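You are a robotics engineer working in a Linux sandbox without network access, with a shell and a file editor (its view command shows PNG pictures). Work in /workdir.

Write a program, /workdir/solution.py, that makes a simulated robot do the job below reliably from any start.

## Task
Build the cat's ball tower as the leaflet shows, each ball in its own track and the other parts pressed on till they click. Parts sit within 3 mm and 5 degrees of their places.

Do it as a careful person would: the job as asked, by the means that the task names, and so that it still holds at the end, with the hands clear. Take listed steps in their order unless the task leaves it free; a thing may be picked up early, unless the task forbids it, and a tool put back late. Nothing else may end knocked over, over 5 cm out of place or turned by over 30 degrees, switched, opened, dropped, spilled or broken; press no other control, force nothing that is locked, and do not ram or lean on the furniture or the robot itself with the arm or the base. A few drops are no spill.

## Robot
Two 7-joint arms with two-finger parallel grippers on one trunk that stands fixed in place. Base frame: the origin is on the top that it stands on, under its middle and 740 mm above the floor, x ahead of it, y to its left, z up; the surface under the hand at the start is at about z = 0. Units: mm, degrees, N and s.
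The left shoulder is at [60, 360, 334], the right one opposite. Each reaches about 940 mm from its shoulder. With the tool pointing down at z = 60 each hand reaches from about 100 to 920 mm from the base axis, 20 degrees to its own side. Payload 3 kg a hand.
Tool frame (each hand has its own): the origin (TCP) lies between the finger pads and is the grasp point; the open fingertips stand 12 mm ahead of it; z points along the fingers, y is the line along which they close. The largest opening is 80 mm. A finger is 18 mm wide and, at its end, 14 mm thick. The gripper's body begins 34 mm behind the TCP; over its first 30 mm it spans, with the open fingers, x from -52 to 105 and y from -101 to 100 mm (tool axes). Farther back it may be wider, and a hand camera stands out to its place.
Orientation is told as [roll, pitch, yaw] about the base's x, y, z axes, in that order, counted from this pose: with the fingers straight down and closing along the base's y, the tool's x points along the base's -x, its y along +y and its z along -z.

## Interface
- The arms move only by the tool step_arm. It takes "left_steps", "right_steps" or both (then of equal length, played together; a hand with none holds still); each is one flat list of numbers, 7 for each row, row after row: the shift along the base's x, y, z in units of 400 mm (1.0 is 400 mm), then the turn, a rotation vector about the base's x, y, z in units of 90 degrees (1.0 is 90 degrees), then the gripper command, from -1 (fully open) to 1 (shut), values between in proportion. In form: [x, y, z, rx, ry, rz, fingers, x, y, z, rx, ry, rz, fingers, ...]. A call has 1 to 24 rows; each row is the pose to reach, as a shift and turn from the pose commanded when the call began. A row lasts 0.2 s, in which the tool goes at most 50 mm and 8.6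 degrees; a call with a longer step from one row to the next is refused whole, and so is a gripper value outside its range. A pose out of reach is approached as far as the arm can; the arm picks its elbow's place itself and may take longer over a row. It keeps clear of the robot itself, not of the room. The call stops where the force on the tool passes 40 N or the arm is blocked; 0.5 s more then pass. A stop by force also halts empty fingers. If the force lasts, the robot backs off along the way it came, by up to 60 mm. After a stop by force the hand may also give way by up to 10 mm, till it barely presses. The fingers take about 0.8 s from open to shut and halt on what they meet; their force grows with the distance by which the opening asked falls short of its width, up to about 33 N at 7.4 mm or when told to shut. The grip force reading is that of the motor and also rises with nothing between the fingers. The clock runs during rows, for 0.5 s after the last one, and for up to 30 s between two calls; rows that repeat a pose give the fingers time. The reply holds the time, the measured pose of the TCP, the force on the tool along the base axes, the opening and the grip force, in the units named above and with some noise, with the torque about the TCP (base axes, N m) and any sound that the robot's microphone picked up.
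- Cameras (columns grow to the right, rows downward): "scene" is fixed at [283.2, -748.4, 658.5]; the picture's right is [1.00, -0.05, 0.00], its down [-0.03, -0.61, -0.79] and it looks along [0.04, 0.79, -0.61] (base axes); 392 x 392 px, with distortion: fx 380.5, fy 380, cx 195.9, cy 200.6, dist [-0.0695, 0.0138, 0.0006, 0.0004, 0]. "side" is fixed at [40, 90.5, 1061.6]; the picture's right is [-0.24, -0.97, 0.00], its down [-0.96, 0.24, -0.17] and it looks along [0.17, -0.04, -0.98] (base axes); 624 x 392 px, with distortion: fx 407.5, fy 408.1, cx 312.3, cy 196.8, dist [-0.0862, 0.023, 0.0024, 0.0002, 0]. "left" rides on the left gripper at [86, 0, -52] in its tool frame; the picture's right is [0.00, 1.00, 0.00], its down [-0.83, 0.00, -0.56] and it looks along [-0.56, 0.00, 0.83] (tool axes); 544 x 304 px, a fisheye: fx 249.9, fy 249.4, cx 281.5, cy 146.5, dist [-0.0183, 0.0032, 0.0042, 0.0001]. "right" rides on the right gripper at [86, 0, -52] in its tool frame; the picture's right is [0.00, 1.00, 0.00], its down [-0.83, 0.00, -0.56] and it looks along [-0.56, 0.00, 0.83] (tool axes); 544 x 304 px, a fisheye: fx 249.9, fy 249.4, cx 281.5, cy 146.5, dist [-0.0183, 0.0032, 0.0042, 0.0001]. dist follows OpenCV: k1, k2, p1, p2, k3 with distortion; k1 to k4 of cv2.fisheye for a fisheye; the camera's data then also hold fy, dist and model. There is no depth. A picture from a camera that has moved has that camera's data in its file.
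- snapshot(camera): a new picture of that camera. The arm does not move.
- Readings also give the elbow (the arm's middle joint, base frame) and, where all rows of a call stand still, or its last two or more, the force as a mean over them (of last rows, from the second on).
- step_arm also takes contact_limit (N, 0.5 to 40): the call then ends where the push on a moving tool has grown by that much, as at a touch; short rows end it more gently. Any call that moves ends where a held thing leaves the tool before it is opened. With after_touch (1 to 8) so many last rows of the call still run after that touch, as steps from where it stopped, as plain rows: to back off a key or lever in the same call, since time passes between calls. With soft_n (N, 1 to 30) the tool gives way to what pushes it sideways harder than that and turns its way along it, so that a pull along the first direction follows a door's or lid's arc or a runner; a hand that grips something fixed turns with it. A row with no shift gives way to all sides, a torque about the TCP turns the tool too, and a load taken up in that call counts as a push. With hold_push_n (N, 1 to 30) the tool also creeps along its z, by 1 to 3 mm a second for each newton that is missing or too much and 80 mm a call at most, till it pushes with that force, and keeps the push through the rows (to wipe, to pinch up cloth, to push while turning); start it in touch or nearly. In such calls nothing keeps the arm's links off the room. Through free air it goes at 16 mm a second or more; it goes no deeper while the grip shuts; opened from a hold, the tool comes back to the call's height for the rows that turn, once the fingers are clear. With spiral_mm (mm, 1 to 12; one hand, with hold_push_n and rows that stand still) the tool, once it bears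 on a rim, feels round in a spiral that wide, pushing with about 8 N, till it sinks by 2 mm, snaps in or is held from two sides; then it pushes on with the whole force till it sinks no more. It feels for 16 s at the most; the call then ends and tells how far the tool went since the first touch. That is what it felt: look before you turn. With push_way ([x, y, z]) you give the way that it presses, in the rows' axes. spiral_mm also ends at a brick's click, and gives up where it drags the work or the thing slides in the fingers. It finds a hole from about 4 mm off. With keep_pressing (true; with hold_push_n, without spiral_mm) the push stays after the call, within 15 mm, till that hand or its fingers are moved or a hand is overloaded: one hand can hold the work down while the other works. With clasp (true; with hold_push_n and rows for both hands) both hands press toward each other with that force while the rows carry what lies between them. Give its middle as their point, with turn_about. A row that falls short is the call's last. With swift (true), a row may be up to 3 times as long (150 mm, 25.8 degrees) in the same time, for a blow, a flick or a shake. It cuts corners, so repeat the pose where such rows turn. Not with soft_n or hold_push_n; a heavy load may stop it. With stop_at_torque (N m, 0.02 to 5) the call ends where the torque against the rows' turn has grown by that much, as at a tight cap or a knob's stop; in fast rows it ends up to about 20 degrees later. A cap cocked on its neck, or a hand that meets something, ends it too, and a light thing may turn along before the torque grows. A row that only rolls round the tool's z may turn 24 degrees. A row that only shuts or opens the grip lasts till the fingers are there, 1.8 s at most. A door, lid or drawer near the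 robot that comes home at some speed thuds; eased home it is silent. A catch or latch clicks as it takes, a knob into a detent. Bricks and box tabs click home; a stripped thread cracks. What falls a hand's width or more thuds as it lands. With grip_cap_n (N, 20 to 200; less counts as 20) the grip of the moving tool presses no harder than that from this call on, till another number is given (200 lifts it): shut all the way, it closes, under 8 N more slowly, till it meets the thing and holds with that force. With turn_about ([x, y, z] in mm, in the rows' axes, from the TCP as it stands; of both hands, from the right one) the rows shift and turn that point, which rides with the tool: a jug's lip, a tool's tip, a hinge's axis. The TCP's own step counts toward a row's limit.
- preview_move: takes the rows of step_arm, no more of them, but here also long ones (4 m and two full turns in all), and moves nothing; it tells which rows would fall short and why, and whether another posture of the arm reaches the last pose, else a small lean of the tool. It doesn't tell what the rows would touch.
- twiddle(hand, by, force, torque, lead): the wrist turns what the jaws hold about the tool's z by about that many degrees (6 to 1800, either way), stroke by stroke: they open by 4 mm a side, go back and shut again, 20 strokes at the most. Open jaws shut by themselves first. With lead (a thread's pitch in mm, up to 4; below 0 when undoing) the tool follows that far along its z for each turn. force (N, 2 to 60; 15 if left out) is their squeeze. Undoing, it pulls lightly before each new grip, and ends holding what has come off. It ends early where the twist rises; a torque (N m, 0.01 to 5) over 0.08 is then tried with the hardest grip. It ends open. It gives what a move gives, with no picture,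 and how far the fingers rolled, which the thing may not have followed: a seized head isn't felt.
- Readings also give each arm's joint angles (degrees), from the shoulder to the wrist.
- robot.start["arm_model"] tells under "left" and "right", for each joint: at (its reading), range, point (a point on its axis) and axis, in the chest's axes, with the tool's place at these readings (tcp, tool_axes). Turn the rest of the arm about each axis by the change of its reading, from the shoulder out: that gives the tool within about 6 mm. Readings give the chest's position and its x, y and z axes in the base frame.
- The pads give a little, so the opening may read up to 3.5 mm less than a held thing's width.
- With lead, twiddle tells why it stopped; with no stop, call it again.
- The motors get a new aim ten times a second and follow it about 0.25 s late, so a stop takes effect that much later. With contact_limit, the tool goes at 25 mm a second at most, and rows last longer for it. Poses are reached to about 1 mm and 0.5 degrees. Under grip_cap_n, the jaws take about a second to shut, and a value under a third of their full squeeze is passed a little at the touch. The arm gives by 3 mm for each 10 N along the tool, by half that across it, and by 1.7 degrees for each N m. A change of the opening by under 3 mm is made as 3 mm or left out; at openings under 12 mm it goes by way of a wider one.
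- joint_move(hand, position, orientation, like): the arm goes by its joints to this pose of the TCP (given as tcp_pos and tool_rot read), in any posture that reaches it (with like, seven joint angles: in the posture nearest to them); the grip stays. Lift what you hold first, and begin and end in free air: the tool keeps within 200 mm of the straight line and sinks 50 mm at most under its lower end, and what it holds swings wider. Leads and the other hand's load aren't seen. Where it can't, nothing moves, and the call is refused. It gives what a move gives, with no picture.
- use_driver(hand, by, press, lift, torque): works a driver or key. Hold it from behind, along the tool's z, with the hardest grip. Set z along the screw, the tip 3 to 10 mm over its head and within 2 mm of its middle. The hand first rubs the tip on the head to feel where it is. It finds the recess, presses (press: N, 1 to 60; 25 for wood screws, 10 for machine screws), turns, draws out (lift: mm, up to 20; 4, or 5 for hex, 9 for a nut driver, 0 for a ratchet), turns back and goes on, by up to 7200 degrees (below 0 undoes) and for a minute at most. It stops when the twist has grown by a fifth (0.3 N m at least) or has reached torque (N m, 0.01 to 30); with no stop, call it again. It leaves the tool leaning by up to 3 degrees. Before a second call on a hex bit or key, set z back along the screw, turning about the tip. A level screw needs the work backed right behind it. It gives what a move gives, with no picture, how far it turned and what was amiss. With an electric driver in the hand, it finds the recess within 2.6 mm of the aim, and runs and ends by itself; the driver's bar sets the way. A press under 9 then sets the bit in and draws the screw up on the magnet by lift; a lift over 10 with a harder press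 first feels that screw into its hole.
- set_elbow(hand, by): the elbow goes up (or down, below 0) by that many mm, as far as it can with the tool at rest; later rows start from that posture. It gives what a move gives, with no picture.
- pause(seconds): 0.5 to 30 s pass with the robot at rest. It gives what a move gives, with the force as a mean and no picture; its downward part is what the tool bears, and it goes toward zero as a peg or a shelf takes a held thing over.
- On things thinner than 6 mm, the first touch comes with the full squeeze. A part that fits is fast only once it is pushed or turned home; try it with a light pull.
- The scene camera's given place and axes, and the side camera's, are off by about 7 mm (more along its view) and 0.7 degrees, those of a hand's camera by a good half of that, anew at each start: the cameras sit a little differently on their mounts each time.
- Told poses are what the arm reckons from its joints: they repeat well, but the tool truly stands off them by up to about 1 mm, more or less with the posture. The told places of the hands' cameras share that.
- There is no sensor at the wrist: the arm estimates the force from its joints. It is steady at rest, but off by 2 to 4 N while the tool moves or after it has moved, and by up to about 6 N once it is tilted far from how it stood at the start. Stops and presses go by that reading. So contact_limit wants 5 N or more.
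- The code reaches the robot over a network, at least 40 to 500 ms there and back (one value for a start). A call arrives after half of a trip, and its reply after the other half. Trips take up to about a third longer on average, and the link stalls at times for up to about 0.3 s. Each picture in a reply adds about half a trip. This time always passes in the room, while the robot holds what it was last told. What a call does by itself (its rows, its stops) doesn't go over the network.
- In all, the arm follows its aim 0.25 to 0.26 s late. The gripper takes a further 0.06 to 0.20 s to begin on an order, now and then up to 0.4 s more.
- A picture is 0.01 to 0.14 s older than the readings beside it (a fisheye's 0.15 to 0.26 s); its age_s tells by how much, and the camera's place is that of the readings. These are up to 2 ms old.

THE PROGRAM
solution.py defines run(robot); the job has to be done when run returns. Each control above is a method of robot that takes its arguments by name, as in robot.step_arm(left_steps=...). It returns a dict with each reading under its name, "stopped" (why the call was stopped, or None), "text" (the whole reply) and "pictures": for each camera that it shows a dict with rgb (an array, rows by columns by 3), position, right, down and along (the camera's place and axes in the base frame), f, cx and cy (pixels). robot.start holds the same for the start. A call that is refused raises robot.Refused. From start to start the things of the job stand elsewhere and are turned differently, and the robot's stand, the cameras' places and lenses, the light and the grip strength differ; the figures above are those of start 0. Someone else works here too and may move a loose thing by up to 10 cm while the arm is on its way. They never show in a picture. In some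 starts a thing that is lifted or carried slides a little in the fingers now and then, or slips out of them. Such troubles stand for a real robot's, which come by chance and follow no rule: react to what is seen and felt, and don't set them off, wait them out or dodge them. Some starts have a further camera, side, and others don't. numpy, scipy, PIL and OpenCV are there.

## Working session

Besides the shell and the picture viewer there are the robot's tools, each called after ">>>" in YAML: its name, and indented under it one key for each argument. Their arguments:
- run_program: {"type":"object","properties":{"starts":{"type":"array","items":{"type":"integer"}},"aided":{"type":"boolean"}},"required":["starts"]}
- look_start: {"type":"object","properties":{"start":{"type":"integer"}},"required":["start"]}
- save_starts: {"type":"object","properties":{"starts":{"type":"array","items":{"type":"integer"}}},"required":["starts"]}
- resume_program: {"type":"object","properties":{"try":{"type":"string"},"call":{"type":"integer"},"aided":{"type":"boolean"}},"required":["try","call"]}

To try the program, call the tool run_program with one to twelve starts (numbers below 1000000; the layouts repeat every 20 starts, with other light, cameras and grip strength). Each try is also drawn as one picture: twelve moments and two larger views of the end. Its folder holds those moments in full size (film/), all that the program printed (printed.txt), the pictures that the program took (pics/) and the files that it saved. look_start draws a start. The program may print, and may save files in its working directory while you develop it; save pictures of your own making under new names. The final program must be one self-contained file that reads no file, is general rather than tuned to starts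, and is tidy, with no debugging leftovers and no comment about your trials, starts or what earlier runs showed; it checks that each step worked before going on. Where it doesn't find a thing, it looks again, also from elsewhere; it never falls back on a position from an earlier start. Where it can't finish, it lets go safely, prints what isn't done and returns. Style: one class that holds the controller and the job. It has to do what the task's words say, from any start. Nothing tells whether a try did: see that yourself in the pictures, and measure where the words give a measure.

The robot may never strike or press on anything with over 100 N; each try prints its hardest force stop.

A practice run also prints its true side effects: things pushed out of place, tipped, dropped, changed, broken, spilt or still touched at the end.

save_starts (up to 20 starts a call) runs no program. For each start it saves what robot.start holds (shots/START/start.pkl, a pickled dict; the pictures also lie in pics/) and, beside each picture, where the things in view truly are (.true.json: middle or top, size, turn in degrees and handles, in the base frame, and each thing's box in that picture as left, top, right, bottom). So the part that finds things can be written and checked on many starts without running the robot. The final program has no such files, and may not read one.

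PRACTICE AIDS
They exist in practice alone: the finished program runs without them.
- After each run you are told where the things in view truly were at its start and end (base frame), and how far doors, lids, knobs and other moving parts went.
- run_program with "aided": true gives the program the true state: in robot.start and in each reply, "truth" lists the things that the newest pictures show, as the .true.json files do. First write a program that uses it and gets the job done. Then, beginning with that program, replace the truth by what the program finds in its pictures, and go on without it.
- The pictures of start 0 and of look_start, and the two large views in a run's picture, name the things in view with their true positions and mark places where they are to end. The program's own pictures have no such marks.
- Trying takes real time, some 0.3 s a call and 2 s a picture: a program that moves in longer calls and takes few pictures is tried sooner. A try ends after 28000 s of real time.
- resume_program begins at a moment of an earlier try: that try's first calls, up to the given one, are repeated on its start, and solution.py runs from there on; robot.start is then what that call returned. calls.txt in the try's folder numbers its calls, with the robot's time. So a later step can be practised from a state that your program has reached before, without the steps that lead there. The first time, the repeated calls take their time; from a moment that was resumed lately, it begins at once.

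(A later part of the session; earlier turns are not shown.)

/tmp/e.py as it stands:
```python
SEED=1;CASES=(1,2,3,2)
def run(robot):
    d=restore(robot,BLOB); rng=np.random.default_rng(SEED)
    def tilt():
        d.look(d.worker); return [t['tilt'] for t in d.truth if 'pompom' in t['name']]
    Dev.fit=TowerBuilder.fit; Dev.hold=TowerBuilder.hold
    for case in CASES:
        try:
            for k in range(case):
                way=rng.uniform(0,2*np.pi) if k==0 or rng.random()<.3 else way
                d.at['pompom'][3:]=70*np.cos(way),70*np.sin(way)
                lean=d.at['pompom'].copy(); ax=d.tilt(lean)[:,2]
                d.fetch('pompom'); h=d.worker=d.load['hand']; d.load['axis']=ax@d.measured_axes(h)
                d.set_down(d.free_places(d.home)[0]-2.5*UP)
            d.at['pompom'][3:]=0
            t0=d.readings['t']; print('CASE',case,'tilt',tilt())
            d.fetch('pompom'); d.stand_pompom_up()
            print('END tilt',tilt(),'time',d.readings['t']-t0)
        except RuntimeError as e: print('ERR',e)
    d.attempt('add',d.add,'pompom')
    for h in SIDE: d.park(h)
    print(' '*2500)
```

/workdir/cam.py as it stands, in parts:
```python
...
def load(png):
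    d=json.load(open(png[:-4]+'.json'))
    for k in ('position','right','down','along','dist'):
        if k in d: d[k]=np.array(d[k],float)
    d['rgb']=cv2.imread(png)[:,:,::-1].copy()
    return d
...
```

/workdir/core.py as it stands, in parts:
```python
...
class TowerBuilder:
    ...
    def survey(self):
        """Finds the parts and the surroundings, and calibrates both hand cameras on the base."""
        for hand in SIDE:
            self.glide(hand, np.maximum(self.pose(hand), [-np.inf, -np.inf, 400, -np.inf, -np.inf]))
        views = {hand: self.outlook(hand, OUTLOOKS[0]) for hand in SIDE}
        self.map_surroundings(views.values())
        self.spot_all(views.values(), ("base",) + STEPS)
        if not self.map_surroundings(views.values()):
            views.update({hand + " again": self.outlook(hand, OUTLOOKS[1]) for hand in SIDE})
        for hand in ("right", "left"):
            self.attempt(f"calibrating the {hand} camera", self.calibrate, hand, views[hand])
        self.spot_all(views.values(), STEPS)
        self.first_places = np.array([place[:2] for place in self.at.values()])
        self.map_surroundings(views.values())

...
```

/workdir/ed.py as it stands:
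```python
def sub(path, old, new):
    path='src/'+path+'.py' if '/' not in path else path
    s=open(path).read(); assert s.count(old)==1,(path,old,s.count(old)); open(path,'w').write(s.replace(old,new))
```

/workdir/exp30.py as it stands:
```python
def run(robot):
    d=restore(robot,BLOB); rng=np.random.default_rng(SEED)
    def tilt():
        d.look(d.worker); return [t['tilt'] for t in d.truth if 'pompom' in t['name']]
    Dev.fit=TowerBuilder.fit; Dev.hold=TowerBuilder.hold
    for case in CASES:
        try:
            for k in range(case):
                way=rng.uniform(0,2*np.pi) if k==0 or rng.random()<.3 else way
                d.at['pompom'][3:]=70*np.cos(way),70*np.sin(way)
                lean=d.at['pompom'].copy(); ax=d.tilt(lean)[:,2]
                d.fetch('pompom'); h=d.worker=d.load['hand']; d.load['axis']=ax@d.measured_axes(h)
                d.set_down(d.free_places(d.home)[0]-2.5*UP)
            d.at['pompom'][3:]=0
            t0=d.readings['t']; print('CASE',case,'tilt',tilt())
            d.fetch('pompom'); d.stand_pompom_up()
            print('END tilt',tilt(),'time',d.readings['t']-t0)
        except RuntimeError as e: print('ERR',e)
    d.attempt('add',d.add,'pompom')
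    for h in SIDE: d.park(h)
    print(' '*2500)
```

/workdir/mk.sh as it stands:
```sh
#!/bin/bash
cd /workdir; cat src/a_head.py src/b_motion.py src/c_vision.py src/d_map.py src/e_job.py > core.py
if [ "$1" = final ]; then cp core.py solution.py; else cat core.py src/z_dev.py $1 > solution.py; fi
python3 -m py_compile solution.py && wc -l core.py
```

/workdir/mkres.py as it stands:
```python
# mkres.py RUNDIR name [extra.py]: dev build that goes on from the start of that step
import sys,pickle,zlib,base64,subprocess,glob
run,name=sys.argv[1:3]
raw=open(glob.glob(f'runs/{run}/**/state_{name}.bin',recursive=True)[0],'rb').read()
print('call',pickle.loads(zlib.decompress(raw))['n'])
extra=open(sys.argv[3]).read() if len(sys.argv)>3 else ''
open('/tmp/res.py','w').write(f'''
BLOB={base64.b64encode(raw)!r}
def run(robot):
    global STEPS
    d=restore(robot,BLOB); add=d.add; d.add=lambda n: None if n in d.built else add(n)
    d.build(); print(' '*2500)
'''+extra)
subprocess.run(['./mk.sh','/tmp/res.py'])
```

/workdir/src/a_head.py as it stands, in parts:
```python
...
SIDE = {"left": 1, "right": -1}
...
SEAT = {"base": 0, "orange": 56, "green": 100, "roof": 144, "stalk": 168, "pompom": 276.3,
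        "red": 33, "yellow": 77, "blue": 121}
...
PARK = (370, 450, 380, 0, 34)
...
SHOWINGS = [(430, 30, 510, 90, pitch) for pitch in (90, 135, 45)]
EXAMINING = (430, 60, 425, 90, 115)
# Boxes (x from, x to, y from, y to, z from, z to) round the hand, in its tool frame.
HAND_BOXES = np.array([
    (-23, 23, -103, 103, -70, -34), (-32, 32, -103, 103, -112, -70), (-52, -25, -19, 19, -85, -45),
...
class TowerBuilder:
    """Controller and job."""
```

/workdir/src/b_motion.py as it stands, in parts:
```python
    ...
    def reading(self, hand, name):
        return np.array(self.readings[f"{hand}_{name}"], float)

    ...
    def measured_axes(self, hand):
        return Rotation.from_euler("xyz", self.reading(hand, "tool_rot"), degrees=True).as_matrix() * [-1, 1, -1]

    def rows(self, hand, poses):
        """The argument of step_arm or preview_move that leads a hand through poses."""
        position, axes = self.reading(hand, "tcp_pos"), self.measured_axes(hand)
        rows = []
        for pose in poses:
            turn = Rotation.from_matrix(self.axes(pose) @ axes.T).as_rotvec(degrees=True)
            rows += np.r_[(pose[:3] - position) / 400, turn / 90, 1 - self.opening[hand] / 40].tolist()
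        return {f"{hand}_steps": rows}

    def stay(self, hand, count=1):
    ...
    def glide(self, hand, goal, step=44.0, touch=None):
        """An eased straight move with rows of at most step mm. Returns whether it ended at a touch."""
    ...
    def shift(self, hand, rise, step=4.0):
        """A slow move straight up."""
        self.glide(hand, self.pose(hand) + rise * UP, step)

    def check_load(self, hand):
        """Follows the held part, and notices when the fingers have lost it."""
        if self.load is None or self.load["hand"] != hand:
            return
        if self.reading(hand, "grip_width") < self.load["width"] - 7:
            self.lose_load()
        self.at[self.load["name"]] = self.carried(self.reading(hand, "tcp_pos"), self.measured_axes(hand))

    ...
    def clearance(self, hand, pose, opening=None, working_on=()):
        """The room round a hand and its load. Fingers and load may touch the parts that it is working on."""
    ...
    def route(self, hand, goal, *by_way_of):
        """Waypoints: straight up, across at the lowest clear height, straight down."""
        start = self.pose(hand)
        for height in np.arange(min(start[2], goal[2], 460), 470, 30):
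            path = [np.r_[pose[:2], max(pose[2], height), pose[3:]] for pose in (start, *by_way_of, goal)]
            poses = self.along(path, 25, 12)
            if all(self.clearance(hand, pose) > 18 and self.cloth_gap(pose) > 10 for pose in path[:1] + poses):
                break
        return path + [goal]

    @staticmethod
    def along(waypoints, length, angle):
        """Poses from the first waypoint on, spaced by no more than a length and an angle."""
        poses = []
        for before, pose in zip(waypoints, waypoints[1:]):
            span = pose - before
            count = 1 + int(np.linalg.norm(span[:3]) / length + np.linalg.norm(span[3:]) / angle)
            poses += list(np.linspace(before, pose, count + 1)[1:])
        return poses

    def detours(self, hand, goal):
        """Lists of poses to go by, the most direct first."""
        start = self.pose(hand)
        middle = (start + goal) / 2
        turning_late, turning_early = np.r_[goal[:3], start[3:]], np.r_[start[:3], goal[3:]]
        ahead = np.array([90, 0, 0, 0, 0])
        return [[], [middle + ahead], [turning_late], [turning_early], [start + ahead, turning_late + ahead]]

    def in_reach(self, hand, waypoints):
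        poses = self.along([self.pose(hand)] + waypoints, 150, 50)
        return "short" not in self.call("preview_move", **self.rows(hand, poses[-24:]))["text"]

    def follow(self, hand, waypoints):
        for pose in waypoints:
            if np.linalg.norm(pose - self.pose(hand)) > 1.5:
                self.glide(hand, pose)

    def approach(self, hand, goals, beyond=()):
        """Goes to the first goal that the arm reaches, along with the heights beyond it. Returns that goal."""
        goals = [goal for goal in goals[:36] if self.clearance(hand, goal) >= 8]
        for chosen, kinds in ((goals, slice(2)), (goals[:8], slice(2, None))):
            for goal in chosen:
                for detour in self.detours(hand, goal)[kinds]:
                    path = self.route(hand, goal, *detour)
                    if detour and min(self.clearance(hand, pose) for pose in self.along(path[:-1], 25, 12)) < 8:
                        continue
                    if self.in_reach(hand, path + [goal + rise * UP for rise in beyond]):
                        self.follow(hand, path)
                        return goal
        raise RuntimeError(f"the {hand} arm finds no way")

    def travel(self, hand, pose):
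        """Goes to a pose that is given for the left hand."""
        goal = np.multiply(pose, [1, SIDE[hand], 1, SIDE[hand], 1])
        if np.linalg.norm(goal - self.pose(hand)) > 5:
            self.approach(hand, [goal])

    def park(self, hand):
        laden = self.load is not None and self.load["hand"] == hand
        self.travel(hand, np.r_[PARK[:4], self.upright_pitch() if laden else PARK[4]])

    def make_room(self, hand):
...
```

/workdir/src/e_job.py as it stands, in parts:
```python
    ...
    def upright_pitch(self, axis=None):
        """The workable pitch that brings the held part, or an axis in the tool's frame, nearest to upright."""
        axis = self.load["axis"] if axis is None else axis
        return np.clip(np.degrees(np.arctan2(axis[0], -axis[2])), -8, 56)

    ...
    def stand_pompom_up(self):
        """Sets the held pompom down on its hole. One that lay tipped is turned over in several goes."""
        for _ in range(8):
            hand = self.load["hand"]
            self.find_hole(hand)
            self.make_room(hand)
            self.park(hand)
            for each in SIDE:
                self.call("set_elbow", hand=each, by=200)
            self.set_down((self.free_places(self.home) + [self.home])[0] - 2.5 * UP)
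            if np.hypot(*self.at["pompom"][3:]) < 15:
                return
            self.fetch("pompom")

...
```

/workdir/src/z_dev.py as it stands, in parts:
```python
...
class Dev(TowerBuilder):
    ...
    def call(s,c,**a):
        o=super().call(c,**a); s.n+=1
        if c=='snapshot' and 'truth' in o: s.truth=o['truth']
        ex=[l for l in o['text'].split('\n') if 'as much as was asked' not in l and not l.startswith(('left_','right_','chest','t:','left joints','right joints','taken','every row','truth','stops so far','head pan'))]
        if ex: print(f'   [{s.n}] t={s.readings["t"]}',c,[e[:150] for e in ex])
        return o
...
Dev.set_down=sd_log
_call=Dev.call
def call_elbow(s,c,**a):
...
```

```bash
cd /workdir && grep -vE "^\s*$|left the tool" runs/041_start20/printed.txt | cut -c1-230 | head -90
```

```text
  [243] set down pompom [ 306.9  -237.15   16.91  -26.35   -4.84]
CASE 1 tilt [48]
  [259] hole right None tilt est None [124]
  [262] hole left [0.17 0.8  0.57] tilt est 124.9 [124]
   [267] t=426.3 set_elbow ['left hand out of reach, approached as far as the arm can: row 1']
  elbow left [ 55.1 279.9 651. ] -> [ 48.  300.1 654.9] [-50.6 -23.8  34.3 130.3   1.1 102.  -22.6] [-41.8 -21.8  26.7 130.3  -1.  101.9 -19.5]
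   [268] t=427.4 set_elbow ['right hand out of reach, approached as far as the arm can: row 1']
  elbow right [-134. -386.  595.] -> [-125.9 -344.1  602. ] [  1.1 -50.9 -15.4 155.3 -11.4  66.8  -5.9] [ -8.3 -49.4  -7.6 155.6  -4.1  65.8 -12.4]
   [269] t=427.4 preview_move ["right hand would fall short: row 5, 6, 7, 8 (row 5: the arm would meet the robot's body; short by 73.0 mm and 14.0 degrees; another posture of the arm"]
  [277] set down pompom [ 306.31 -236.99   15.53   29.07   -2.81]
  [294] hole right None tilt est None [38]
  [297] hole left [-0.05  0.61 -0.79] tilt est 37.4 [38]
   [302] t=486.7 set_elbow ['left hand out of reach, approached as far as the arm can: row 1']
  elbow left [ 48.  301.  654.9] -> [ 46.8 301.  655.2] [-41.1 -21.7  26.1 130.2  -1.4 102.  -19.3] [-41.1 -21.7  26.1 130.2  -1.4 102.  -19.3]
   [303] t=487.6 set_elbow ['right hand out of reach, approached as far as the arm can: row 1']
  elbow right [ 113.  -322.7  653.7] -> [ 113.  -322.7  653.7] [-63.4 -11.1  50.6 121.3  -5.9 116.5 -17.6] [-63.4 -11.1  50.6 121.3  -5.9 116.5 -17.6]
  [310] set down pompom [ 306.1  -237.49   16.64   -2.24    0.47]
END tilt [0] time 111.5
  [330] set down pompom [ 306.3  -237.16   16.95   -5.7   -12.61]
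  [349] set down pompom [ 306.47 -237.12   16.43   -7.08  -13.16]
CASE 2 tilt [59]
  [365] hole right None tilt est None [76]
  [368] hole left [ 0.77  0.59 -0.26] tilt est 75.1 [76]
   [373] t=600.6 set_elbow ['left hand out of reach, approached as far as the arm can: row 1']
  elbow left [ 47.9 301.8 655.1] -> [ 47.9 301.8 655.1] [-41.  -21.6  25.9 130.1  -1.2 102.2 -19.1] [-41.  -21.6  25.9 130.1  -1.2 102.2 -19.1]
   [374] t=602.0 set_elbow ['right hand out of reach, approached as far as the arm can: row 1']
  elbow right [  28.1 -241.1  637. ] -> [   2.9 -308.2  651.1] [-53.1 -33.   33.7 135.9   7.4  94.1 -27.9] [-28.2 -27.5  13.1 136.1  -0.7  93.3 -17.4]
  [381] set down pompom [ 305.91 -237.54   16.08   48.18   13.19]
  [397] hole right None tilt est None [32]
  [400] hole left [-0.17  0.54 -0.82] tilt est 34.6 [32]
   [405] t=657.5 set_elbow ['left hand out of reach, approached as far as the arm can: row 1']
  elbow left [ 48.  301.  655.1] -> [ 37.  345.1 659. ] [-41.3 -21.6  26.5 130.1  -1.4 102.  -19.4] [-17.4 -19.2   5.3 130.   -5.8 102.4 -12.7]
   [406] t=658.9 set_elbow ['right hand out of reach, approached as far as the arm can: row 1']
  elbow right [ 128.  -315.   650.1] -> [ 121.  -346.9  655. ] [-79.  -11.7  65.8 119.9  -5.6 119.  -19.1] [-55.1  -6.4  43.9 119.8  -7.7 119.7 -13.8]
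  [413] set down pompom [ 306.26 -237.46   16.79   -9.5     1.25]
END tilt [0] time 107.89999999999998
  [433] set down pompom [ 306.01 -237.4    16.05   18.59   12.66]
   [446] t=721.4 preview_move ['right hand would fall short: row 4, 5, 6 (row 4: joint 1, 4 at its end (1 is at the shoulder); short by 2.0 mm and 29.0 degrees; another posture of th']
   [447] t=721.4 preview_move ['right hand would fall short: row 5, 6, 7 (row 5: joint 1, 7 at its end (1 is at the shoulder); short by 26.0 mm and 15.0 degrees; another posture of t']
   [448] t=721.4 preview_move ['right hand would fall short: row 4, 5, 6 (row 4: joint 1, 4 at its end (1 is at the shoulder); short by 3.0 mm and 31.0 degrees; another posture of th']
   [449] t=721.4 preview_move ['right hand would fall short: row 5, 6, 7 (row 5: joint 1, 7 at its end (1 is at the shoulder); short by 32.0 mm and 21.0 degrees; another posture of t']
   [450] t=721.4 preview_move ["right hand would fall short: row 3, 4, 5 (row 3: the arm would meet the robot's body; short by 1.0 mm and 21.0 degrees; another posture of the arm rea"]
   [451] t=721.4 preview_move ['right hand would fall short: row 5, 6, 7 (row 5: joint 1, 7 at its end (1 is at the shoulder); short by 20.0 mm and 9.0 degrees; another posture of th']
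   [452] t=721.4 preview_move ["right hand would fall short: row 3, 4, 5 (row 3: the arm would meet the robot's body; short by 1.0 mm and 19.0 degrees; another posture of the arm rea"]
   [453] t=721.4 preview_move ['right hand would fall short: row 5, 6, 7 (row 5: joint 1, 7 at its end (1 is at the shoulder); short by 15.0 mm and 6.0 degrees; another posture of th']
   [454] t=721.4 preview_move ["right hand would fall short: row 3, 4, 5 (row 3: the arm would meet the robot's body; short by 1.0 mm and 17.0 degrees; another posture of the arm rea"]
   [455] t=721.4 preview_move ['right hand would fall short: row 5, 6, 7 (row 5: joint 1, 7 at its end (1 is at the shoulder); short by 8.0 mm and 3.0 degrees; another posture of the']
   [456] t=721.4 preview_move ["right hand would fall short: row 3, 4, 5 (row 3: the arm would meet the robot's body; short by 2.0 mm and 17.0 degrees; another posture of the arm rea"]
   [457] t=721.4 preview_move ["right hand would fall short: row 7 (row 7: the arm would meet the robot's body; short by 30.0 mm and 1.0 degrees; another posture of the arm reaches t"]
   [458] t=721.4 preview_move ["right hand would fall short: row 3, 4, 5 (row 3: the arm would meet the robot's body; short by 1.0 mm and 14.0 degrees; another posture of the arm rea"]
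   [459] t=721.4 preview_move ["right hand would fall short: row 5, 6 (row 5: the arm would meet the robot's body; short by 36.0 mm and 21.0 degrees; another posture of the arm reach"]
   [460] t=721.4 preview_move ["right hand would fall short: row 3, 4, 5 (row 3: the arm would meet the robot's body; short by 2.0 mm and 17.0 degrees; another posture of the arm rea"]
  [468] set down pompom [ 305.42 -237.31   15.7   -12.32   19.67]
   [470] t=738.5 preview_move ["right hand would fall short: row 2, 3, 4, 5, 6 (row 2: the arm would meet the robot's body; short by 35.0 mm and 24.0 degrees; another posture of the "]
   [471] t=738.5 preview_move ["right hand would fall short: row 2, 3, 4, 5, 6, 7, 8 (row 2: the arm would meet the robot's body; short by 48.0 mm and 12.0 degrees; another posture o"]
   [472] t=738.5 preview_move ["right hand would fall short: row 2, 3, 4, 5, 6 (row 2: the arm would meet the robot's body; short by 34.0 mm and 25.0 degrees; another posture of the "]
   [473] t=738.5 preview_move ["right hand would fall short: row 2, 3, 4, 5, 6, 7, 8 (row 2: the arm would meet the robot's body; short by 48.0 mm and 12.0 degrees; another posture o"]
   [474] t=738.5 preview_move ["right hand would fall short: row 2, 3, 4, 5, 6 (row 2: the arm would meet the robot's body; short by 35.0 mm and 32.0 degrees; another posture of the "]
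   [475] t=738.5 preview_move ["right hand would fall short: row 2, 3, 4, 5, 6, 7, 8 (row 2: the arm would meet the robot's body; short by 49.0 mm and 16.0 degrees; another posture o"]
   [476] t=738.5 preview_move ["right hand would fall short: row 2, 3, 4, 5, 6 (row 2: the arm would meet the robot's body; short by 34.0 mm and 25.0 degrees; another posture of the "]
   [477] t=738.5 preview_move ["right hand would fall short: row 2, 3, 4, 5, 6, 7, 8 (row 2: the arm would meet the robot's body; short by 48.0 mm and 12.0 degrees; another posture o"]
   [478] t=738.5 preview_move ["right hand would fall short: row 2, 3, 4, 5, 6 (row 2: the arm would meet the robot's body; short by 35.0 mm and 28.0 degrees; another posture of the "]
   [479] t=738.5 preview_move ["right hand would fall short: row 2, 3, 4, 5, 6, 7, 8 (row 2: the arm would meet the robot's body; short by 48.0 mm and 14.0 degrees; another posture o"]
   [480] t=738.5 preview_move ["right hand would fall short: row 2, 3, 4, 5, 6 (row 2: the arm would meet the robot's body; short by 35.0 mm and 19.0 degrees; another posture of the "]
   [481] t=738.5 preview_move ["right hand would fall short: row 2, 3, 4, 5, 6, 7, 8 (row 2: the arm would meet the robot's body; short by 48.0 mm and 9.0 degrees; another posture of"]
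   [482] t=738.5 preview_move ["right hand would fall short: row 2, 3, 4, 5, 6 (row 2: the arm would meet the robot's body; short by 35.0 mm and 21.0 degrees; another posture of the "]
   [483] t=738.5 preview_move ["right hand would fall short: row 2, 3, 4, 5, 6, 7, 8 (row 2: the arm would meet the robot's body; short by 48.0 mm and 10.0 degrees; another posture o"]
   [484] t=738.5 preview_move ["right hand would fall short: row 2, 3, 4, 5, 6, 7, 8 (row 2: the arm would meet the robot's body; short by 7.0 mm and 16.0 degrees; another posture of"]
   [485] t=738.5 preview_move ["right hand would fall short: row 2, 3, 4, 5, 6, 7, 8, 9, 10 (row 2: the arm would meet the robot's body; short by 12.0 mm and 10.0 degrees; another po"]
   [486] t=738.5 preview_move ["right hand would fall short: row 2, 3, 4, 5, 6 (row 2: the arm would meet the robot's body; short by 35.0 mm and 21.0 degrees; another posture of the "]
   [487] t=738.5 preview_move ["right hand would fall short: row 2, 3, 4, 5, 6, 7, 8 (row 2: the arm would meet the robot's body; short by 48.0 mm and 10.0 degrees; another posture o"]
   [488] t=738.5 preview_move ["right hand would fall short: row 2, 3, 4, 5, 6 (row 2: the arm would meet the robot's body; short by 34.0 mm and 24.0 degrees; another posture of the "]
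   [489] t=738.5 preview_move ["right hand would fall short: row 2, 3, 4, 5, 6, 7, 8 (row 2: the arm would meet the robot's body; short by 48.0 mm and 12.0 degrees; another posture o"]
   [490] t=738.5 preview_move ["right hand would fall short: row 2, 3, 4, 5, 6 (row 2: the arm would meet the robot's body; short by 35.0 mm and 28.0 degrees; another posture of the "]
   [491] t=738.5 preview_move ["right hand would fall short: row 2, 3, 4, 5, 6, 7, 8 (row 2: the arm would meet the robot's body; short by 48.0 mm and 14.0 degrees; another posture o"]
   [492] t=738.5 preview_move ["right hand would fall short: row 2, 3, 4, 5, 6 (row 2: the arm would meet the robot's body; short by 35.0 mm and 33.0 degrees; another posture of the "]
   [493] t=738.5 preview_move ["right hand would fall short: row 2, 3, 4, 5, 6, 7, 8 (row 2: the arm would meet the robot's body; short by 48.0 mm and 16.0 degrees; another posture o"]
   [494] t=738.5 preview_move ["right hand would fall short: row 2, 3, 4, 5, 6 (row 2: the arm would meet the robot's body; short by 35.0 mm and 32.0 degrees; another posture of the "]
   [495] t=738.5 preview_move ["right hand would fall short: row 2, 3, 4, 5, 6, 7, 8 (row 2: the arm would meet the robot's body; short by 49.0 mm and 16.0 degrees; another posture o"]
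   [496] t=738.5 preview_move ["right hand would fall short: row 2, 3, 4, 5, 6 (row 2: the arm would meet the robot's body; short by 35.0 mm and 14.0 degrees; another posture of the "]
   [497] t=738.5 preview_move ["right hand would fall short: row 2, 3, 4, 5, 6 (row 2: the arm would meet the robot's body; short by 97.0 mm and 14.0 degrees; another posture of the "]
   [498] t=738.5 preview_move ["right hand would fall short: row 2, 3, 4, 5, 6 (row 2: the arm would meet the robot's body; short by 35.0 mm and 36.0 degrees; another posture of the "]
   [499] t=738.5 preview_move ["right hand would fall short: row 2, 3, 4, 5, 6, 7, 8 (row 2: the arm would meet the robot's body; short by 49.0 mm and 18.0 degrees; another posture o"]
   [500] t=738.5 preview_move ["right hand would fall short: row 2, 3, 4, 5, 6 (row 2: the arm would meet the robot's body; short by 35.0 mm and 16.0 degrees; another posture of the "]
   [501] t=738.5 preview_move ["right hand would fall short: row 2, 3, 4, 5, 6 (row 2: the arm would meet the robot's body; short by 97.0 mm and 16.0 degrees; another posture of the "]
   [502] t=738.5 preview_move ["right hand would fall short: row 2, 3, 4, 5, 6 (row 2: the arm would meet the robot's body; short by 34.0 mm and 24.0 degrees; another posture of the "]
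   [503] t=738.5 preview_move ["right hand would fall short: row 2, 3, 4, 5, 6, 7, 8 (row 2: the arm would meet the robot's body; short by 48.0 mm and 12.0 degrees; another posture o"]
   [504] t=738.5 preview_move ["right hand would fall short: row 2, 3, 4, 5, 6, 7, 8 (row 2: the arm would meet the robot's body; short by 9.0 mm and 16.0 degrees; another posture of"]
   [506] t=746.4 step_arm ["stopped in row 6 (right hand): the arm was blocked (arm near the robot's body); the commanded pose is now the measured one"]
reaching for the pompom part: the right arm was stopped: stopped in row 6 (right hand): the arm was blocked (arm near the robot's body); the commanded pose is now the measured one
```

```bash
cd /workdir && grep -c "finds no way" runs/0{2,3}*/printed.txt | grep -v ":0"; python3 - <<'EOF'
from ed import sub
sub('a_head','''EXAMINING = (430, 60, 425, 90, 115)
''','''EXAMINING = (430, 60, 425, 90, 115)
EASY_JOINTS = [0, -20, 0, 130, 0, 100, 0]
''')
sub('b_motion','''    def rows(self, hand, poses):
        """The argument of step_arm or preview_move that leads a hand through poses."""
        position, axes = self.reading(hand, "tcp_pos"), self.measured_axes(hand)
        rows = []
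        for pose in poses:
            turn = Rotation.from_matrix(self.axes(pose) @ axes.T).as_rotvec(degrees=True)
            rows += np.r_[(pose[:3] - position) / 400, turn / 90, 1 - self.opening[hand] / 40].tolist()
        return {f"{hand}_steps": rows}
''','''    def rows(self, hand, poses, most_turn=8.4):
        """The argument of step_arm or preview_move that leads a hand through poses."""
        position, axes = self.reading(hand, "tcp_pos"), self.measured_axes(hand)
        rows, turned = [], Rotation.identity()
        for pose in poses:
            turn = (Rotation.from_matrix(self.axes(pose) @ axes.T) * turned.inv()).as_rotvec(degrees=True)
            turn *= most_turn / max(np.linalg.norm(turn), most_turn)
            turned = Rotation.from_rotvec(turn, degrees=True) * turned
            rows += [*(pose[:3] - position) / 400, *turned.as_rotvec(degrees=True) / 90, 1 - self.opening[hand] / 40]
        return {f"{hand}_steps": [float(number) for number in rows]}
''')
sub('b_motion','self.rows(hand, poses[-24:]))','self.rows(hand, poses[-24:], 180))')
sub('b_motion','''    def follow(self, hand, waypoints):
        for pose in waypoints:
            if np.linalg.norm(pose - self.pose(hand)) > 1.5:
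                self.glide(hand, pose)

    def approach(self, hand, goals, beyond=()):
        """Goes to the first goal that the arm reaches, along with the heights beyond it. Returns that goal."""
        goals = [goal for goal in goals[:36] if self.clearance(hand, goal) >= 8]
        for chosen''','''    def plan(self, hand, goals, beyond):
        """Waypoints to the first goal that the arm reaches, along with the heights beyond it, or None."""
        for chosen''')
sub('b_motion','''                        self.follow(hand, path)
                        return goal
        raise RuntimeError(f"the {hand} arm finds no way")

    def travel(self, hand, pose):
        """Goes to a pose that is given for the left hand."""
        goal = np.multiply(pose, [1, SIDE[hand], 1, SIDE[hand], 1])
        if np.linalg.norm(goal - self.pose(hand)) > 5:
            self.approach(hand, [goal])

    def park(self, hand):
        laden = self.load is not None and self.load["hand"] == hand
        self.travel(hand, np.r_[PARK[:4], self.upright_pitch() if laden else PARK[4]])
''','''                        return path
        return None

    def approach(self, hand, goals, beyond=()):
        """Goes to the first goal that is clear and in reach. Returns that goal."""
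        goals = [goal for goal in goals[:36] if self.clearance(hand, goal) >= 8]
        path = self.plan(hand, goals, beyond)
        if path is None and goals:
            self.unwind(hand)
            path = self.plan(hand, goals, beyond)
        if path is None:
            raise RuntimeError(f"the {hand} arm finds no way")
        for pose in path:
            if np.linalg.norm(pose - self.pose(hand)) > 1.5:
                self.glide(hand, pose)
        return path[-1]

    def travel(self, hand, pose):
        """Goes to a pose that is given for the left hand."""
        goal = np.multiply(pose, [1, SIDE[hand], 1, SIDE[hand], 1])
        if np.linalg.norm(goal - self.pose(hand)) > 5:
            self.approach(hand, [goal])

    def park(self, hand):
        laden = self.load is not None and self.load["hand"] == hand
        self.travel(hand, np.r_[PARK[:4], self.upright_pitch() if laden else PARK[4]])

    def rise_clear(self, hand):
        """Lifts a hand above everything on the table."""
        self.shift(hand, max(400 - self.pose(hand)[2], 0), 44)

    def unwind(self, hand):
        """Takes a hand to its waiting pose by the joints, which undoes a cramped posture of the arm."""
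        self.rise_clear(hand)
        self.call("joint_move", hand=hand, position=[PARK[0], PARK[1] * SIDE[hand], 400],
                  orientation=[0, PARK[4], 0], like=EASY_JOINTS)
        self.attitude[hand] = self.reading(hand, "tool_rot")[[2, 1]]
        self.check_load(hand)
''')
sub('d_map','''            self.glide(hand, np.maximum(self.pose(hand), [-np.inf, -np.inf, 400, -np.inf, -np.inf]))
''','''            self.rise_clear(hand)
''')
sub('e_job','''            self.park(hand)
            for each in SIDE:
                self.call("set_elbow", hand=each, by=200)
''','''            self.unwind(hand)
''')
s=open('src/z_dev.py').read(); s=s[:s.index('_call=Dev.call')]
s+='''_unw=TowerBuilder.unwind
def unw_log(s,h):
    j=s.reading(h,'joint angles'); _unw(s,h); print(f'  [{s.n}] unwind',h,j,'->',s.reading(h,'joint angles'),s.pose(h))
Dev.unwind=unw_log
'''
s=s.replace("if ex: print(","if ex and c!='preview_move': print(")
open('src/z_dev.py','w').write(s)
EOF
sed -i 's/except RuntimeError as e: print(.ERR.,e)/except d.troubles as e: print("ERR",e)/' exp30.py
(echo "SEED=1;CASES=(3,2,3)"; cat exp30.py) > /tmp/e.py; python3 mkres.py 036_start20 pompom /tmp/e.py
```

```text
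runs/021_start0/printed.txt:8
runs/031_start124/printed.txt:10
1291 core.py
call 222
```

>>> resume_program:
  try: "036_start20"
  call: 222
  aided: true

```text
start 20: the program ran to its end; ended at 1089 s after 516 calls; force stops 0; side effects: none; picture: runs/042_start20/film.png
truly, at the start (base frame, mm): cat tower base middle [239.0, 24.0, 34.0], turned 101.0 degrees; track ball middle [193.0, 322.0, 22.0], turned -90.0 degrees; track ball middle [193.0, 247.0, 22.0], turned -90.0 degrees; track ball middle [193.0, 397.0, 22.0], turned -90.0 degrees; middle ball track middle [348.0, 332.0, 32.0], turned -90.0 degrees; upper ball track middle [377.0, -297.0, 32.0], turned -88.0 degrees; tower roof middle [226.0, -213.0, 22.0], turned -88.0 degrees; spring stalk middle [215.0, -347.0, 58.0], turned -88.0 degrees; felt pompom middle [409.0, -52.0, 17.0], turned 160.0 degrees; cat tower leaflet middle [586.0, 60.0, 133.0], turned -91.0 degrees; first cat tower tray middle [298.0, 312.0, 6.0], turned -90.0 degrees; blue t-shirt middle [299.0, 555.0, 39.0], its own corners (two of the hem, then the upper outer ends) [[303.0, 478.0, 7.0], [272.0, 561.0, 2.0], [399.0, 575.0, 1.0], [227.0, 499.0, 3.0]], the middle of its top edge [374.0, 616.0, 7.0], 15% lying open; second cat tower tray middle [308.0, -259.0, 9.0], turned -88.0 degrees
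truly, at the end (base frame, mm): cat tower base middle [232.0, 14.0, 34.0], turned 101.0 degrees; middle ball track middle [232.0, 14.0, 84.0], turned -120.0 degrees; upper ball track middle [232.0, 14.0, 128.0], turned -58.0 degrees; tower roof middle [232.0, 14.0, 162.0], turned -74.0 degrees; spring stalk middle [232.0, 14.0, 220.0], turned -59.0 degrees; felt pompom middle [232.0, 14.0, 277.0], turned 118.0 degrees; blue t-shirt middle [299.0, 555.0, 39.0], its own corners (two of the hem, then the upper outer ends) [[303.0, 478.0, 7.0], [272.0, 561.0, 2.0], [399.0, 575.0, 1.0], [227.0, 499.0, 3.0]], the middle of its top edge [374.0, 616.0, 7.0], 15% lying open; first cat tower tray middle [298.0, 312.0, 6.0], turned -90.0 degrees; second cat tower tray middle [308.0, -259.0, 9.0], turned -88.0 degrees
```

```bash
cd /workdir && grep -vE "^\s*$|left the tool" runs/042_start20/printed.txt | cut -c1-200 | head -90
```

```text
  [243] set down pompom [ 306.42 -237.61   17.21  -26.47   -4.96]
  [262] set down pompom [ 305.82 -236.95   16.92    0.12  -14.77]
  [281] set down pompom [ 305.94 -236.87   17.05   -6.92  -12.88]
CASE 3 tilt [121]
  [297] hole right [ 0.74 -0.47  0.49] tilt est 119.4 [116]
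  [299] unwind right [-39.6 -43.8  48.5 144.9 119.1 102.   70.8] -> [ -5.2 -19.8  -5.7 127.6  -7.7 105.7  -9.6] [ 370.  -450.1  399.8   -0.2   34.1]
  [306] set down pompom [ 305.89 -237.08   15.51   89.68  -69.17]
  [322] hole right None tilt est None [14]
  [325] hole left None tilt est None [14]
  [328] hole left [ 0.05  0.53 -0.85] tilt est 31.9 [31]
  [332] unwind right [-33.  -15.8  56.3 150.9 147.1 119.2  47.3] -> [ -4.8 -19.8  -6.  127.6  -7.8 105.7  -9.5] [ 369.8 -450.   399.5   -0.2   34.1]
  [339] set down pompom [ 306.64 -237.11   16.75   -8.88  -46.73]
  [354] hole right None tilt est None [32]
  [357] hole left [-0.08  0.55 -0.83] tilt est 33.9 [32]
  [361] unwind right [ 15.8 -25.7   5.8 142.8 102.2  72.4  61.6] -> [ -3.3 -19.8  -7.3 127.5  -8.1 105.9  -9.2] [ 370.  -450.4  399.9   -0.1   34.2]
  [368] set down pompom [ 307.   -237.47   15.4    -4.11    0.32]
END tilt [0] time 147.20000000000005
  [388] set down pompom [ 306.76 -237.     15.11   18.81   12.51]
  [423] set down pompom [ 306.35 -237.24   16.21  -12.41   19.55]
CASE 2 tilt [59]
  [503] hole right None tilt est None [55]
  [506] hole left None tilt est None [55]
  [509] hole left [-0.66  0.75 -0.11] tilt est 83.8 [84]
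  [513] unwind right [116.2 -81.6 -77.2 143.4  96.1  44.8  13.3] -> [ -4.2 -19.8  -6.5 127.6  -7.9 105.8  -9.7] [ 370.2 -450.2  400.     0.2   34.1]
  [520] set down pompom [ 305.77 -237.09   15.77  -39.54   11.01]
  [537] hole right None tilt est None [109]
  [540] hole left [-0.04  0.94  0.33] tilt est 109.1 [109]
  [544] unwind right [  9.7 -26.3  11.1 143.  103.3  74.5  61.8] -> [ -4.2 -20.   -6.5 127.7  -7.9 105.6  -9.3] [ 369.7 -449.8  399.5   -0.2   33.9]
  [551] set down pompom [ 306.08 -237.06   15.32   10.11    5.31]
END tilt [0] time 120.60000000000002
  [571] set down pompom [ 306.06 -237.64   16.6    -4.95  -13.47]
  [590] set down pompom [ 306.3  -236.76   16.37   -5.37  -13.66]
  [609] set down pompom [ 306.39 -237.83   17.44   -5.42  -12.71]
CASE 3 tilt [104]
  [625] hole right None tilt est None [42]
  [628] hole left None tilt est None [42]
  [631] hole left None tilt est None [37]
  [634] hole left None tilt est None [75]
  [638] unwind right [-45.7 -50.6  48.9 125.9  81.   97.1  85.9] -> [ -4.7 -19.8  -6.  127.6  -7.8 105.7  -9.8] [ 370.2 -450.1  399.5    0.1   34. ]
  [645] set down pompom [ 306.53 -237.11   16.3   -52.5   -13.52]
  [660] hole right None tilt est None [98]
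  [663] hole left [0.65 0.75 0.13] tilt est 97.4 [98]
  [667] unwind right [-13.2 -30.3  29.6 143.5 108.6  84.8  64. ] -> [ -5.2 -19.6  -5.7 127.4  -7.6 105.8  -9.4] [ 370.5 -450.   399.5   -0.4   34.2]
  [674] set down pompom [ 306.31 -237.46   16.3    11.52  -38.91]
  [689] hole right None tilt est None [33]
  [692] hole left [ 0.06  0.55 -0.83] tilt est 33.6 [33]
  [696] unwind right [-34.1 -39.8  44.9 144.5 116.1  97.6  68.7] -> [ -5.6 -19.7  -5.3 127.5  -7.6 105.8  -9.7] [ 370.1 -450.   400.1   -0.2   34.1]
  [703] set down pompom [ 306.37 -236.51   15.6     3.18   -1.62]
END tilt [0] time 157.89999999999998
== [704] t=1035.5 add pompom
   [732] t=1080.4 step_arm ['heard: snap']
  [732] touch None [232.5  14.4 307.5  30.    0. ] [-1.   0.1 -0.6]
  [732] pressed 1 [232.5  14.4 307.5  30.    0. ] [-1.   0.1 -0.6] 0.0
```

```bash
cd /workdir && python3 - <<'EOF'
from ed import sub
sub('b_motion','''    def park(self, hand):
        laden = self.load is not None and self.load["hand"] == hand
        self.travel(hand, np.r_[PARK[:4], self.upright_pitch() if laden else PARK[4]])
''','''    def waiting_pitch(self, hand):
        return float(self.upright_pitch()) if self.holds(hand) else PARK[4]

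    def park(self, hand):
        self.travel(hand, (*PARK[:4], self.waiting_pitch(hand)))
''')
sub('b_motion','orientation=[0, PARK[4], 0]','orientation=[0, self.waiting_pitch(hand), 0]')
sub('b_motion','''        if self.load is not None and self.load["hand"] == hand:
            step = min''','''        if self.holds(hand):
            step = min''')
sub('b_motion','''    def check_load(self, hand):
        """Follows the held part, and notices when the fingers have lost it."""
        if self.load is None or self.load["hand"] != hand:
''','''    def holds(self, hand):
        return self.load is not None and self.load["hand"] == hand

    def check_load(self, hand):
        """Follows the held part, and notices when the fingers have lost it."""
        if not self.holds(hand):
''')
sub('b_motion','if self.load is not None and self.load["hand"] == hand else ()','if self.holds(hand) else ()')
sub('d_map','if self.load is None or self.load["hand"] != hand:','if not self.holds(hand):')
EOF
cat > exp31.py <<'EOF'
_seated=TowerBuilder.seated
def seated(s,n,y,p):
    if not hasattr(s,'errs'):
        rng=np.random.default_rng(int(abs(s.robot.start['left_tcp_pos'][1])*10))
        s.errs={k:rng.uniform(1.5,3.4)*np.exp(2j*np.pi*rng.random()) for k in ('orange','green','roof','stalk')}
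    e=s.errs.get(n,0j); return _seated(s,n,y,p)+np.r_[e.real,e.imag,0,0,0]
Dev.seated=seated
_ffs=TowerBuilder.feel_for_seat
def ffs(s,h,n,seat):
    H=[]; sh=s.shift
    s.shift=lambda hand,r,st=4.: (H.append(round(float(s.at[n][2]-SEAT[n]),1)),sh(hand,r,st))
    try: r=_ffs(s,h,n,seat)
    finally: del s.shift
    print('FEEL',n,'err %.1f'%abs(s.errs[n]),r,len(H),H,'final %.1f'%(s.at[n][2]-SEAT[n])); return r
Dev.feel_for_seat=ffs
EOF
./mk.sh exp31.py
```

```text
1296 core.py
```

>>> run_program:
  starts: [141,142,143,147]
  aided: true

```text
start 141: the program ran to its end; ended at 446 s after 274 calls; force stops 0; side effects: none; picture: runs/043_start141/film.png
truly, at the start (base frame, mm): cat tower base middle [365.0, -33.0, 34.0], turned -87.0 degrees; track ball middle [295.0, 268.0, 22.0], turned -95.0 degrees; track ball middle [288.0, 193.0, 22.0], turned -95.0 degrees; track ball middle [301.0, 343.0, 22.0], turned -95.0 degrees; middle ball track middle [450.0, 265.0, 32.0], turned -95.0 degrees; upper ball track middle [469.0, -381.0, 32.0], turned -88.0 degrees; tower roof middle [318.0, -299.0, 22.0], turned -88.0 degrees; spring stalk middle [308.0, -433.0, 58.0], turned -88.0 degrees; felt pompom middle [530.0, -114.0, 17.0], turned 11.0 degrees; first cat tower tray middle [398.0, 249.0, 6.0], turned -95.0 degrees; cat tower leaflet middle [685.0, -30.0, 133.0], turned -91.0 degrees; second cat tower tray middle [400.0, -344.0, 9.0], turned -88.0 degrees; blue t-shirt middle [399.0, 505.0, 39.0], its own corners (two of the hem, then the upper outer ends) [[403.0, 428.0, 7.0], [372.0, 511.0, 2.0], [499.0, 525.0, 1.0], [327.0, 449.0, 3.0]], the middle of its top edge [474.0, 566.0, 7.0], 15% lying open
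truly, at the end (base frame, mm): cat tower base middle [366.0, -33.0, 34.0], turned -87.0 degrees; track ball middle [298.0, 7.0, 33.0], turned -81.0 degrees; track ball middle [310.0, 0.0, 77.0], turned -110.0 degrees; track ball middle [320.0, -5.0, 121.0], turned -153.0 degrees; middle ball track middle [366.0, -33.0, 84.0], turned -125.0 degrees; upper ball track middle [366.0, -33.0, 128.0], turned -57.0 degrees; tower roof middle [366.0, -33.0, 162.0], turned -57.0 degrees; spring stalk middle [366.0, -33.0, 220.0], turned -42.0 degrees; felt pompom middle [366.0, -33.0, 277.0], turned 40.0 degrees; blue t-shirt middle [399.0, 505.0, 39.0], its own corners (two of the hem, then the upper outer ends) [[403.0, 428.0, 7.0], [372.0, 511.0, 2.0], [499.0, 525.0, 1.0], [327.0, 449.0, 3.0]], the middle of its top edge [474.0, 566.0, 7.0], 15% lying open; second cat tower tray middle [400.0, -344.0, 9.0], turned -88.0 degrees; first cat tower tray middle [399.0, 249.0, 6.0], turned -95.0 degrees

start 142: the program ran to its end; ended at 1303 s after 892 calls; force stops 0; side effects: none; picture: runs/043_start142/film.png
truly, at the start (base frame, mm): cat tower base middle [392.0, -75.0, 34.0], turned -172.0 degrees; track ball middle [287.0, 232.0, 22.0], turned -91.0 degrees; track ball middle [286.0, 157.0, 22.0], turned -91.0 degrees; track ball middle [288.0, 307.0, 22.0], turned -91.0 degrees; middle ball track middle [442.0, 239.0, 32.0], turned -91.0 degrees; upper ball track middle [466.0, -405.0, 32.0], turned -86.0 degrees; tower roof middle [312.0, -328.0, 22.0], turned -86.0 degrees; spring stalk middle [307.0, -461.0, 58.0], turned -86.0 degrees; felt pompom middle [518.0, -271.0, 21.0], turned 34.0 degrees; second cat tower tray middle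 [395.0, -370.0, 9.0], turned -86.0 degrees; cat tower leaflet middle [688.0, -83.0, 133.0], turned -91.0 degrees; first cat tower tray middle [392.0, 220.0, 6.0], turned -91.0 degrees; blue t-shirt middle [399.0, 455.0, 39.0], its own corners (two of the hem, then the upper outer ends) [[403.0, 378.0, 7.0], [372.0, 461.0, 2.0], [499.0, 475.0, 1.0], [327.0, 399.0, 3.0]], the middle of its top edge [474.0, 516.0, 7.0], 15% lying open
truly, at the end (base frame, mm): cat tower base middle [393.0, -75.0, 34.0], turned -172.0 degrees; track ball middle [325.0, -36.0, 33.0], turned -92.0 degrees; track ball middle [336.0, -42.0, 77.0], turned -106.0 degrees; track ball middle [348.0, -48.0, 121.0], turned -65.0 degrees; middle ball track middle [393.0, -75.0, 84.0], turned -107.0 degrees; upper ball track middle [393.0, -75.0, 128.0], turned -71.0 degrees; tower roof middle [393.0, -75.0, 162.0], turned -70.0 degrees; spring stalk middle [391.0, -67.0, 187.0], turned -71.0 degrees; felt pompom middle [518.0, -271.0, 21.0], turned 34.0 degrees; blue t-shirt middle [399.0, 455.0, 39.0], its own corners (two of the hem, then the upper outer ends) [[403.0, 378.0, 7.0], [372.0, 461.0, 2.0], [499.0, 475.0, 1.0], [327.0, 399.0, 3.0]], the middle of its top edge [474.0, 516.0, 7.0], 15% lying open; second cat tower tray middle [395.0, -370.0, 9.0], turned -86.0 degrees; first cat tower tray middle [392.0, 220.0, 6.0], turned -91.0 degrees

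start 143: the program ran to its end; ended at 606 s after 304 calls; force stops 0; side effects: none; picture: runs/043_start143/film.png
truly, at the start (base frame, mm): cat tower base middle [353.0, -83.0, 34.0], turned 91.0 degrees; track ball middle [235.0, 211.0, 22.0], turned -85.0 degrees; track ball middle [242.0, 136.0, 22.0], turned -85.0 degrees; track ball middle [229.0, 286.0, 22.0], turned -85.0 degrees; middle ball track middle [389.0, 234.0, 32.0], turned -85.0 degrees; upper ball track middle [422.0, -445.0, 32.0], turned -84.0 degrees; tower roof middle [265.0, -373.0, 22.0], turned -84.0 degrees; spring stalk middle [264.0, -507.0, 58.0], turned -84.0 degrees; felt pompom middle [479.0, -304.0, 21.0], turned -104.0 degrees; cat tower leaflet middle [638.0, -49.0, 133.0], turned -90.0 degrees; second cat tower tray middle [350.0, -413.0, 9.0], turned -84.0 degrees; first cat tower tray middle [341.0, 210.0, 6.0], turned -85.0 degrees
truly, at the end (base frame, mm): cat tower base middle [355.0, -83.0, 34.0], turned 92.0 degrees; track ball middle [287.0, -44.0, 33.0], turned -86.0 degrees; track ball middle [298.0, -50.0, 77.0], turned -85.0 degrees; track ball middle [307.0, -58.0, 121.0], turned -76.0 degrees; middle ball track middle [355.0, -83.0, 84.0], turned -99.0 degrees; upper ball track middle [355.0, -83.0, 128.0], turned -69.0 degrees; tower roof middle [355.0, -83.0, 162.0], turned -69.0 degrees; spring stalk middle [355.0, -83.0, 220.0], turned -54.0 degrees; felt pompom middle [355.0, -83.0, 277.0], turned -13.0 degrees; blue t-shirt middle [349.0, 456.0, 39.0], its own corners (two of the hem, then the upper outer ends) [[353.0, 378.0, 7.0], [322.0, 461.0, 2.0], [448.0, 475.0, 1.0], [277.0, 399.0, 3.0]], the middle of its top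 edge [424.0, 516.0, 7.0], 15% lying open; second cat tower tray middle [350.0, -413.0, 9.0], turned -84.0 degrees; first cat tower tray middle [341.0, 211.0, 6.0], turned -85.0 degrees

start 147: the program ran to its end; ended at 531 s after 312 calls; force stops 0; side effects: none; picture: runs/043_start147/film.png
truly, at the start (base frame, mm): cat tower base middle [370.0, 10.0, 34.0], turned -90.0 degrees; track ball middle [288.0, 280.0, 22.0], turned -91.0 degrees; track ball middle [287.0, 205.0, 22.0], turned -91.0 degrees; track ball middle [290.0, 355.0, 22.0], turned -91.0 degrees; middle ball track middle [444.0, 287.0, 32.0], turned -91.0 degrees; upper ball track middle [466.0, -361.0, 32.0], turned -92.0 degrees; tower roof middle [321.0, -269.0, 22.0], turned -92.0 degrees; spring stalk middle [302.0, -401.0, 58.0], turned -92.0 degrees; felt pompom middle [463.0, -137.0, 17.0], turned -146.0 degrees; first cat tower tray middle [393.0, 268.0, 6.0], turned -91.0 degrees; cat tower leaflet middle [684.0, -27.0, 133.0], turned -90.0 degrees; second cat tower tray middle [399.0, -319.0, 9.0], turned -92.0 degrees; blue t-shirt middle [399.0, 556.0, 39.0], its own corners (two of the hem, then the upper outer ends) [[403.0, 478.0, 7.0], [372.0, 561.0, 2.0], [498.0, 575.0, 1.0], [327.0, 499.0, 3.0]], the middle of its top edge [474.0, 616.0, 7.0], 15% lying open
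truly, at the end (base frame, mm): cat tower base middle [370.0, 13.0, 34.0], turned -90.0 degrees; track ball middle [303.0, 52.0, 33.0], turned -120.0 degrees; track ball middle [315.0, 45.0, 77.0], turned -106.0 degrees; track ball middle [324.0, 40.0, 121.0], turned -79.0 degrees; middle ball track middle [370.0, 13.0, 84.0], turned -122.0 degrees; upper ball track middle [370.0, 13.0, 128.0], turned -62.0 degrees; tower roof middle [370.0, 13.0, 162.0], turned -79.0 degrees; spring stalk middle [370.0, 13.0, 220.0], turned -62.0 degrees; felt pompom middle [370.0, 13.0, 277.0], turned 153.0 degrees; blue t-shirt middle [399.0, 556.0, 39.0], its own corners (two of the hem, then the upper outer ends) [[403.0, 478.0, 7.0], [372.0, 561.0, 2.0], [498.0, 575.0, 1.0], [327.0, 499.0, 3.0]], the middle of its top edge [474.0, 616.0, 7.0], 15% lying open; second cat tower tray middle [399.0, -319.0, 9.0], turned -92.0 degrees; first cat tower tray middle [394.0, 269.0, 6.0], turned -91.0 degrees
```

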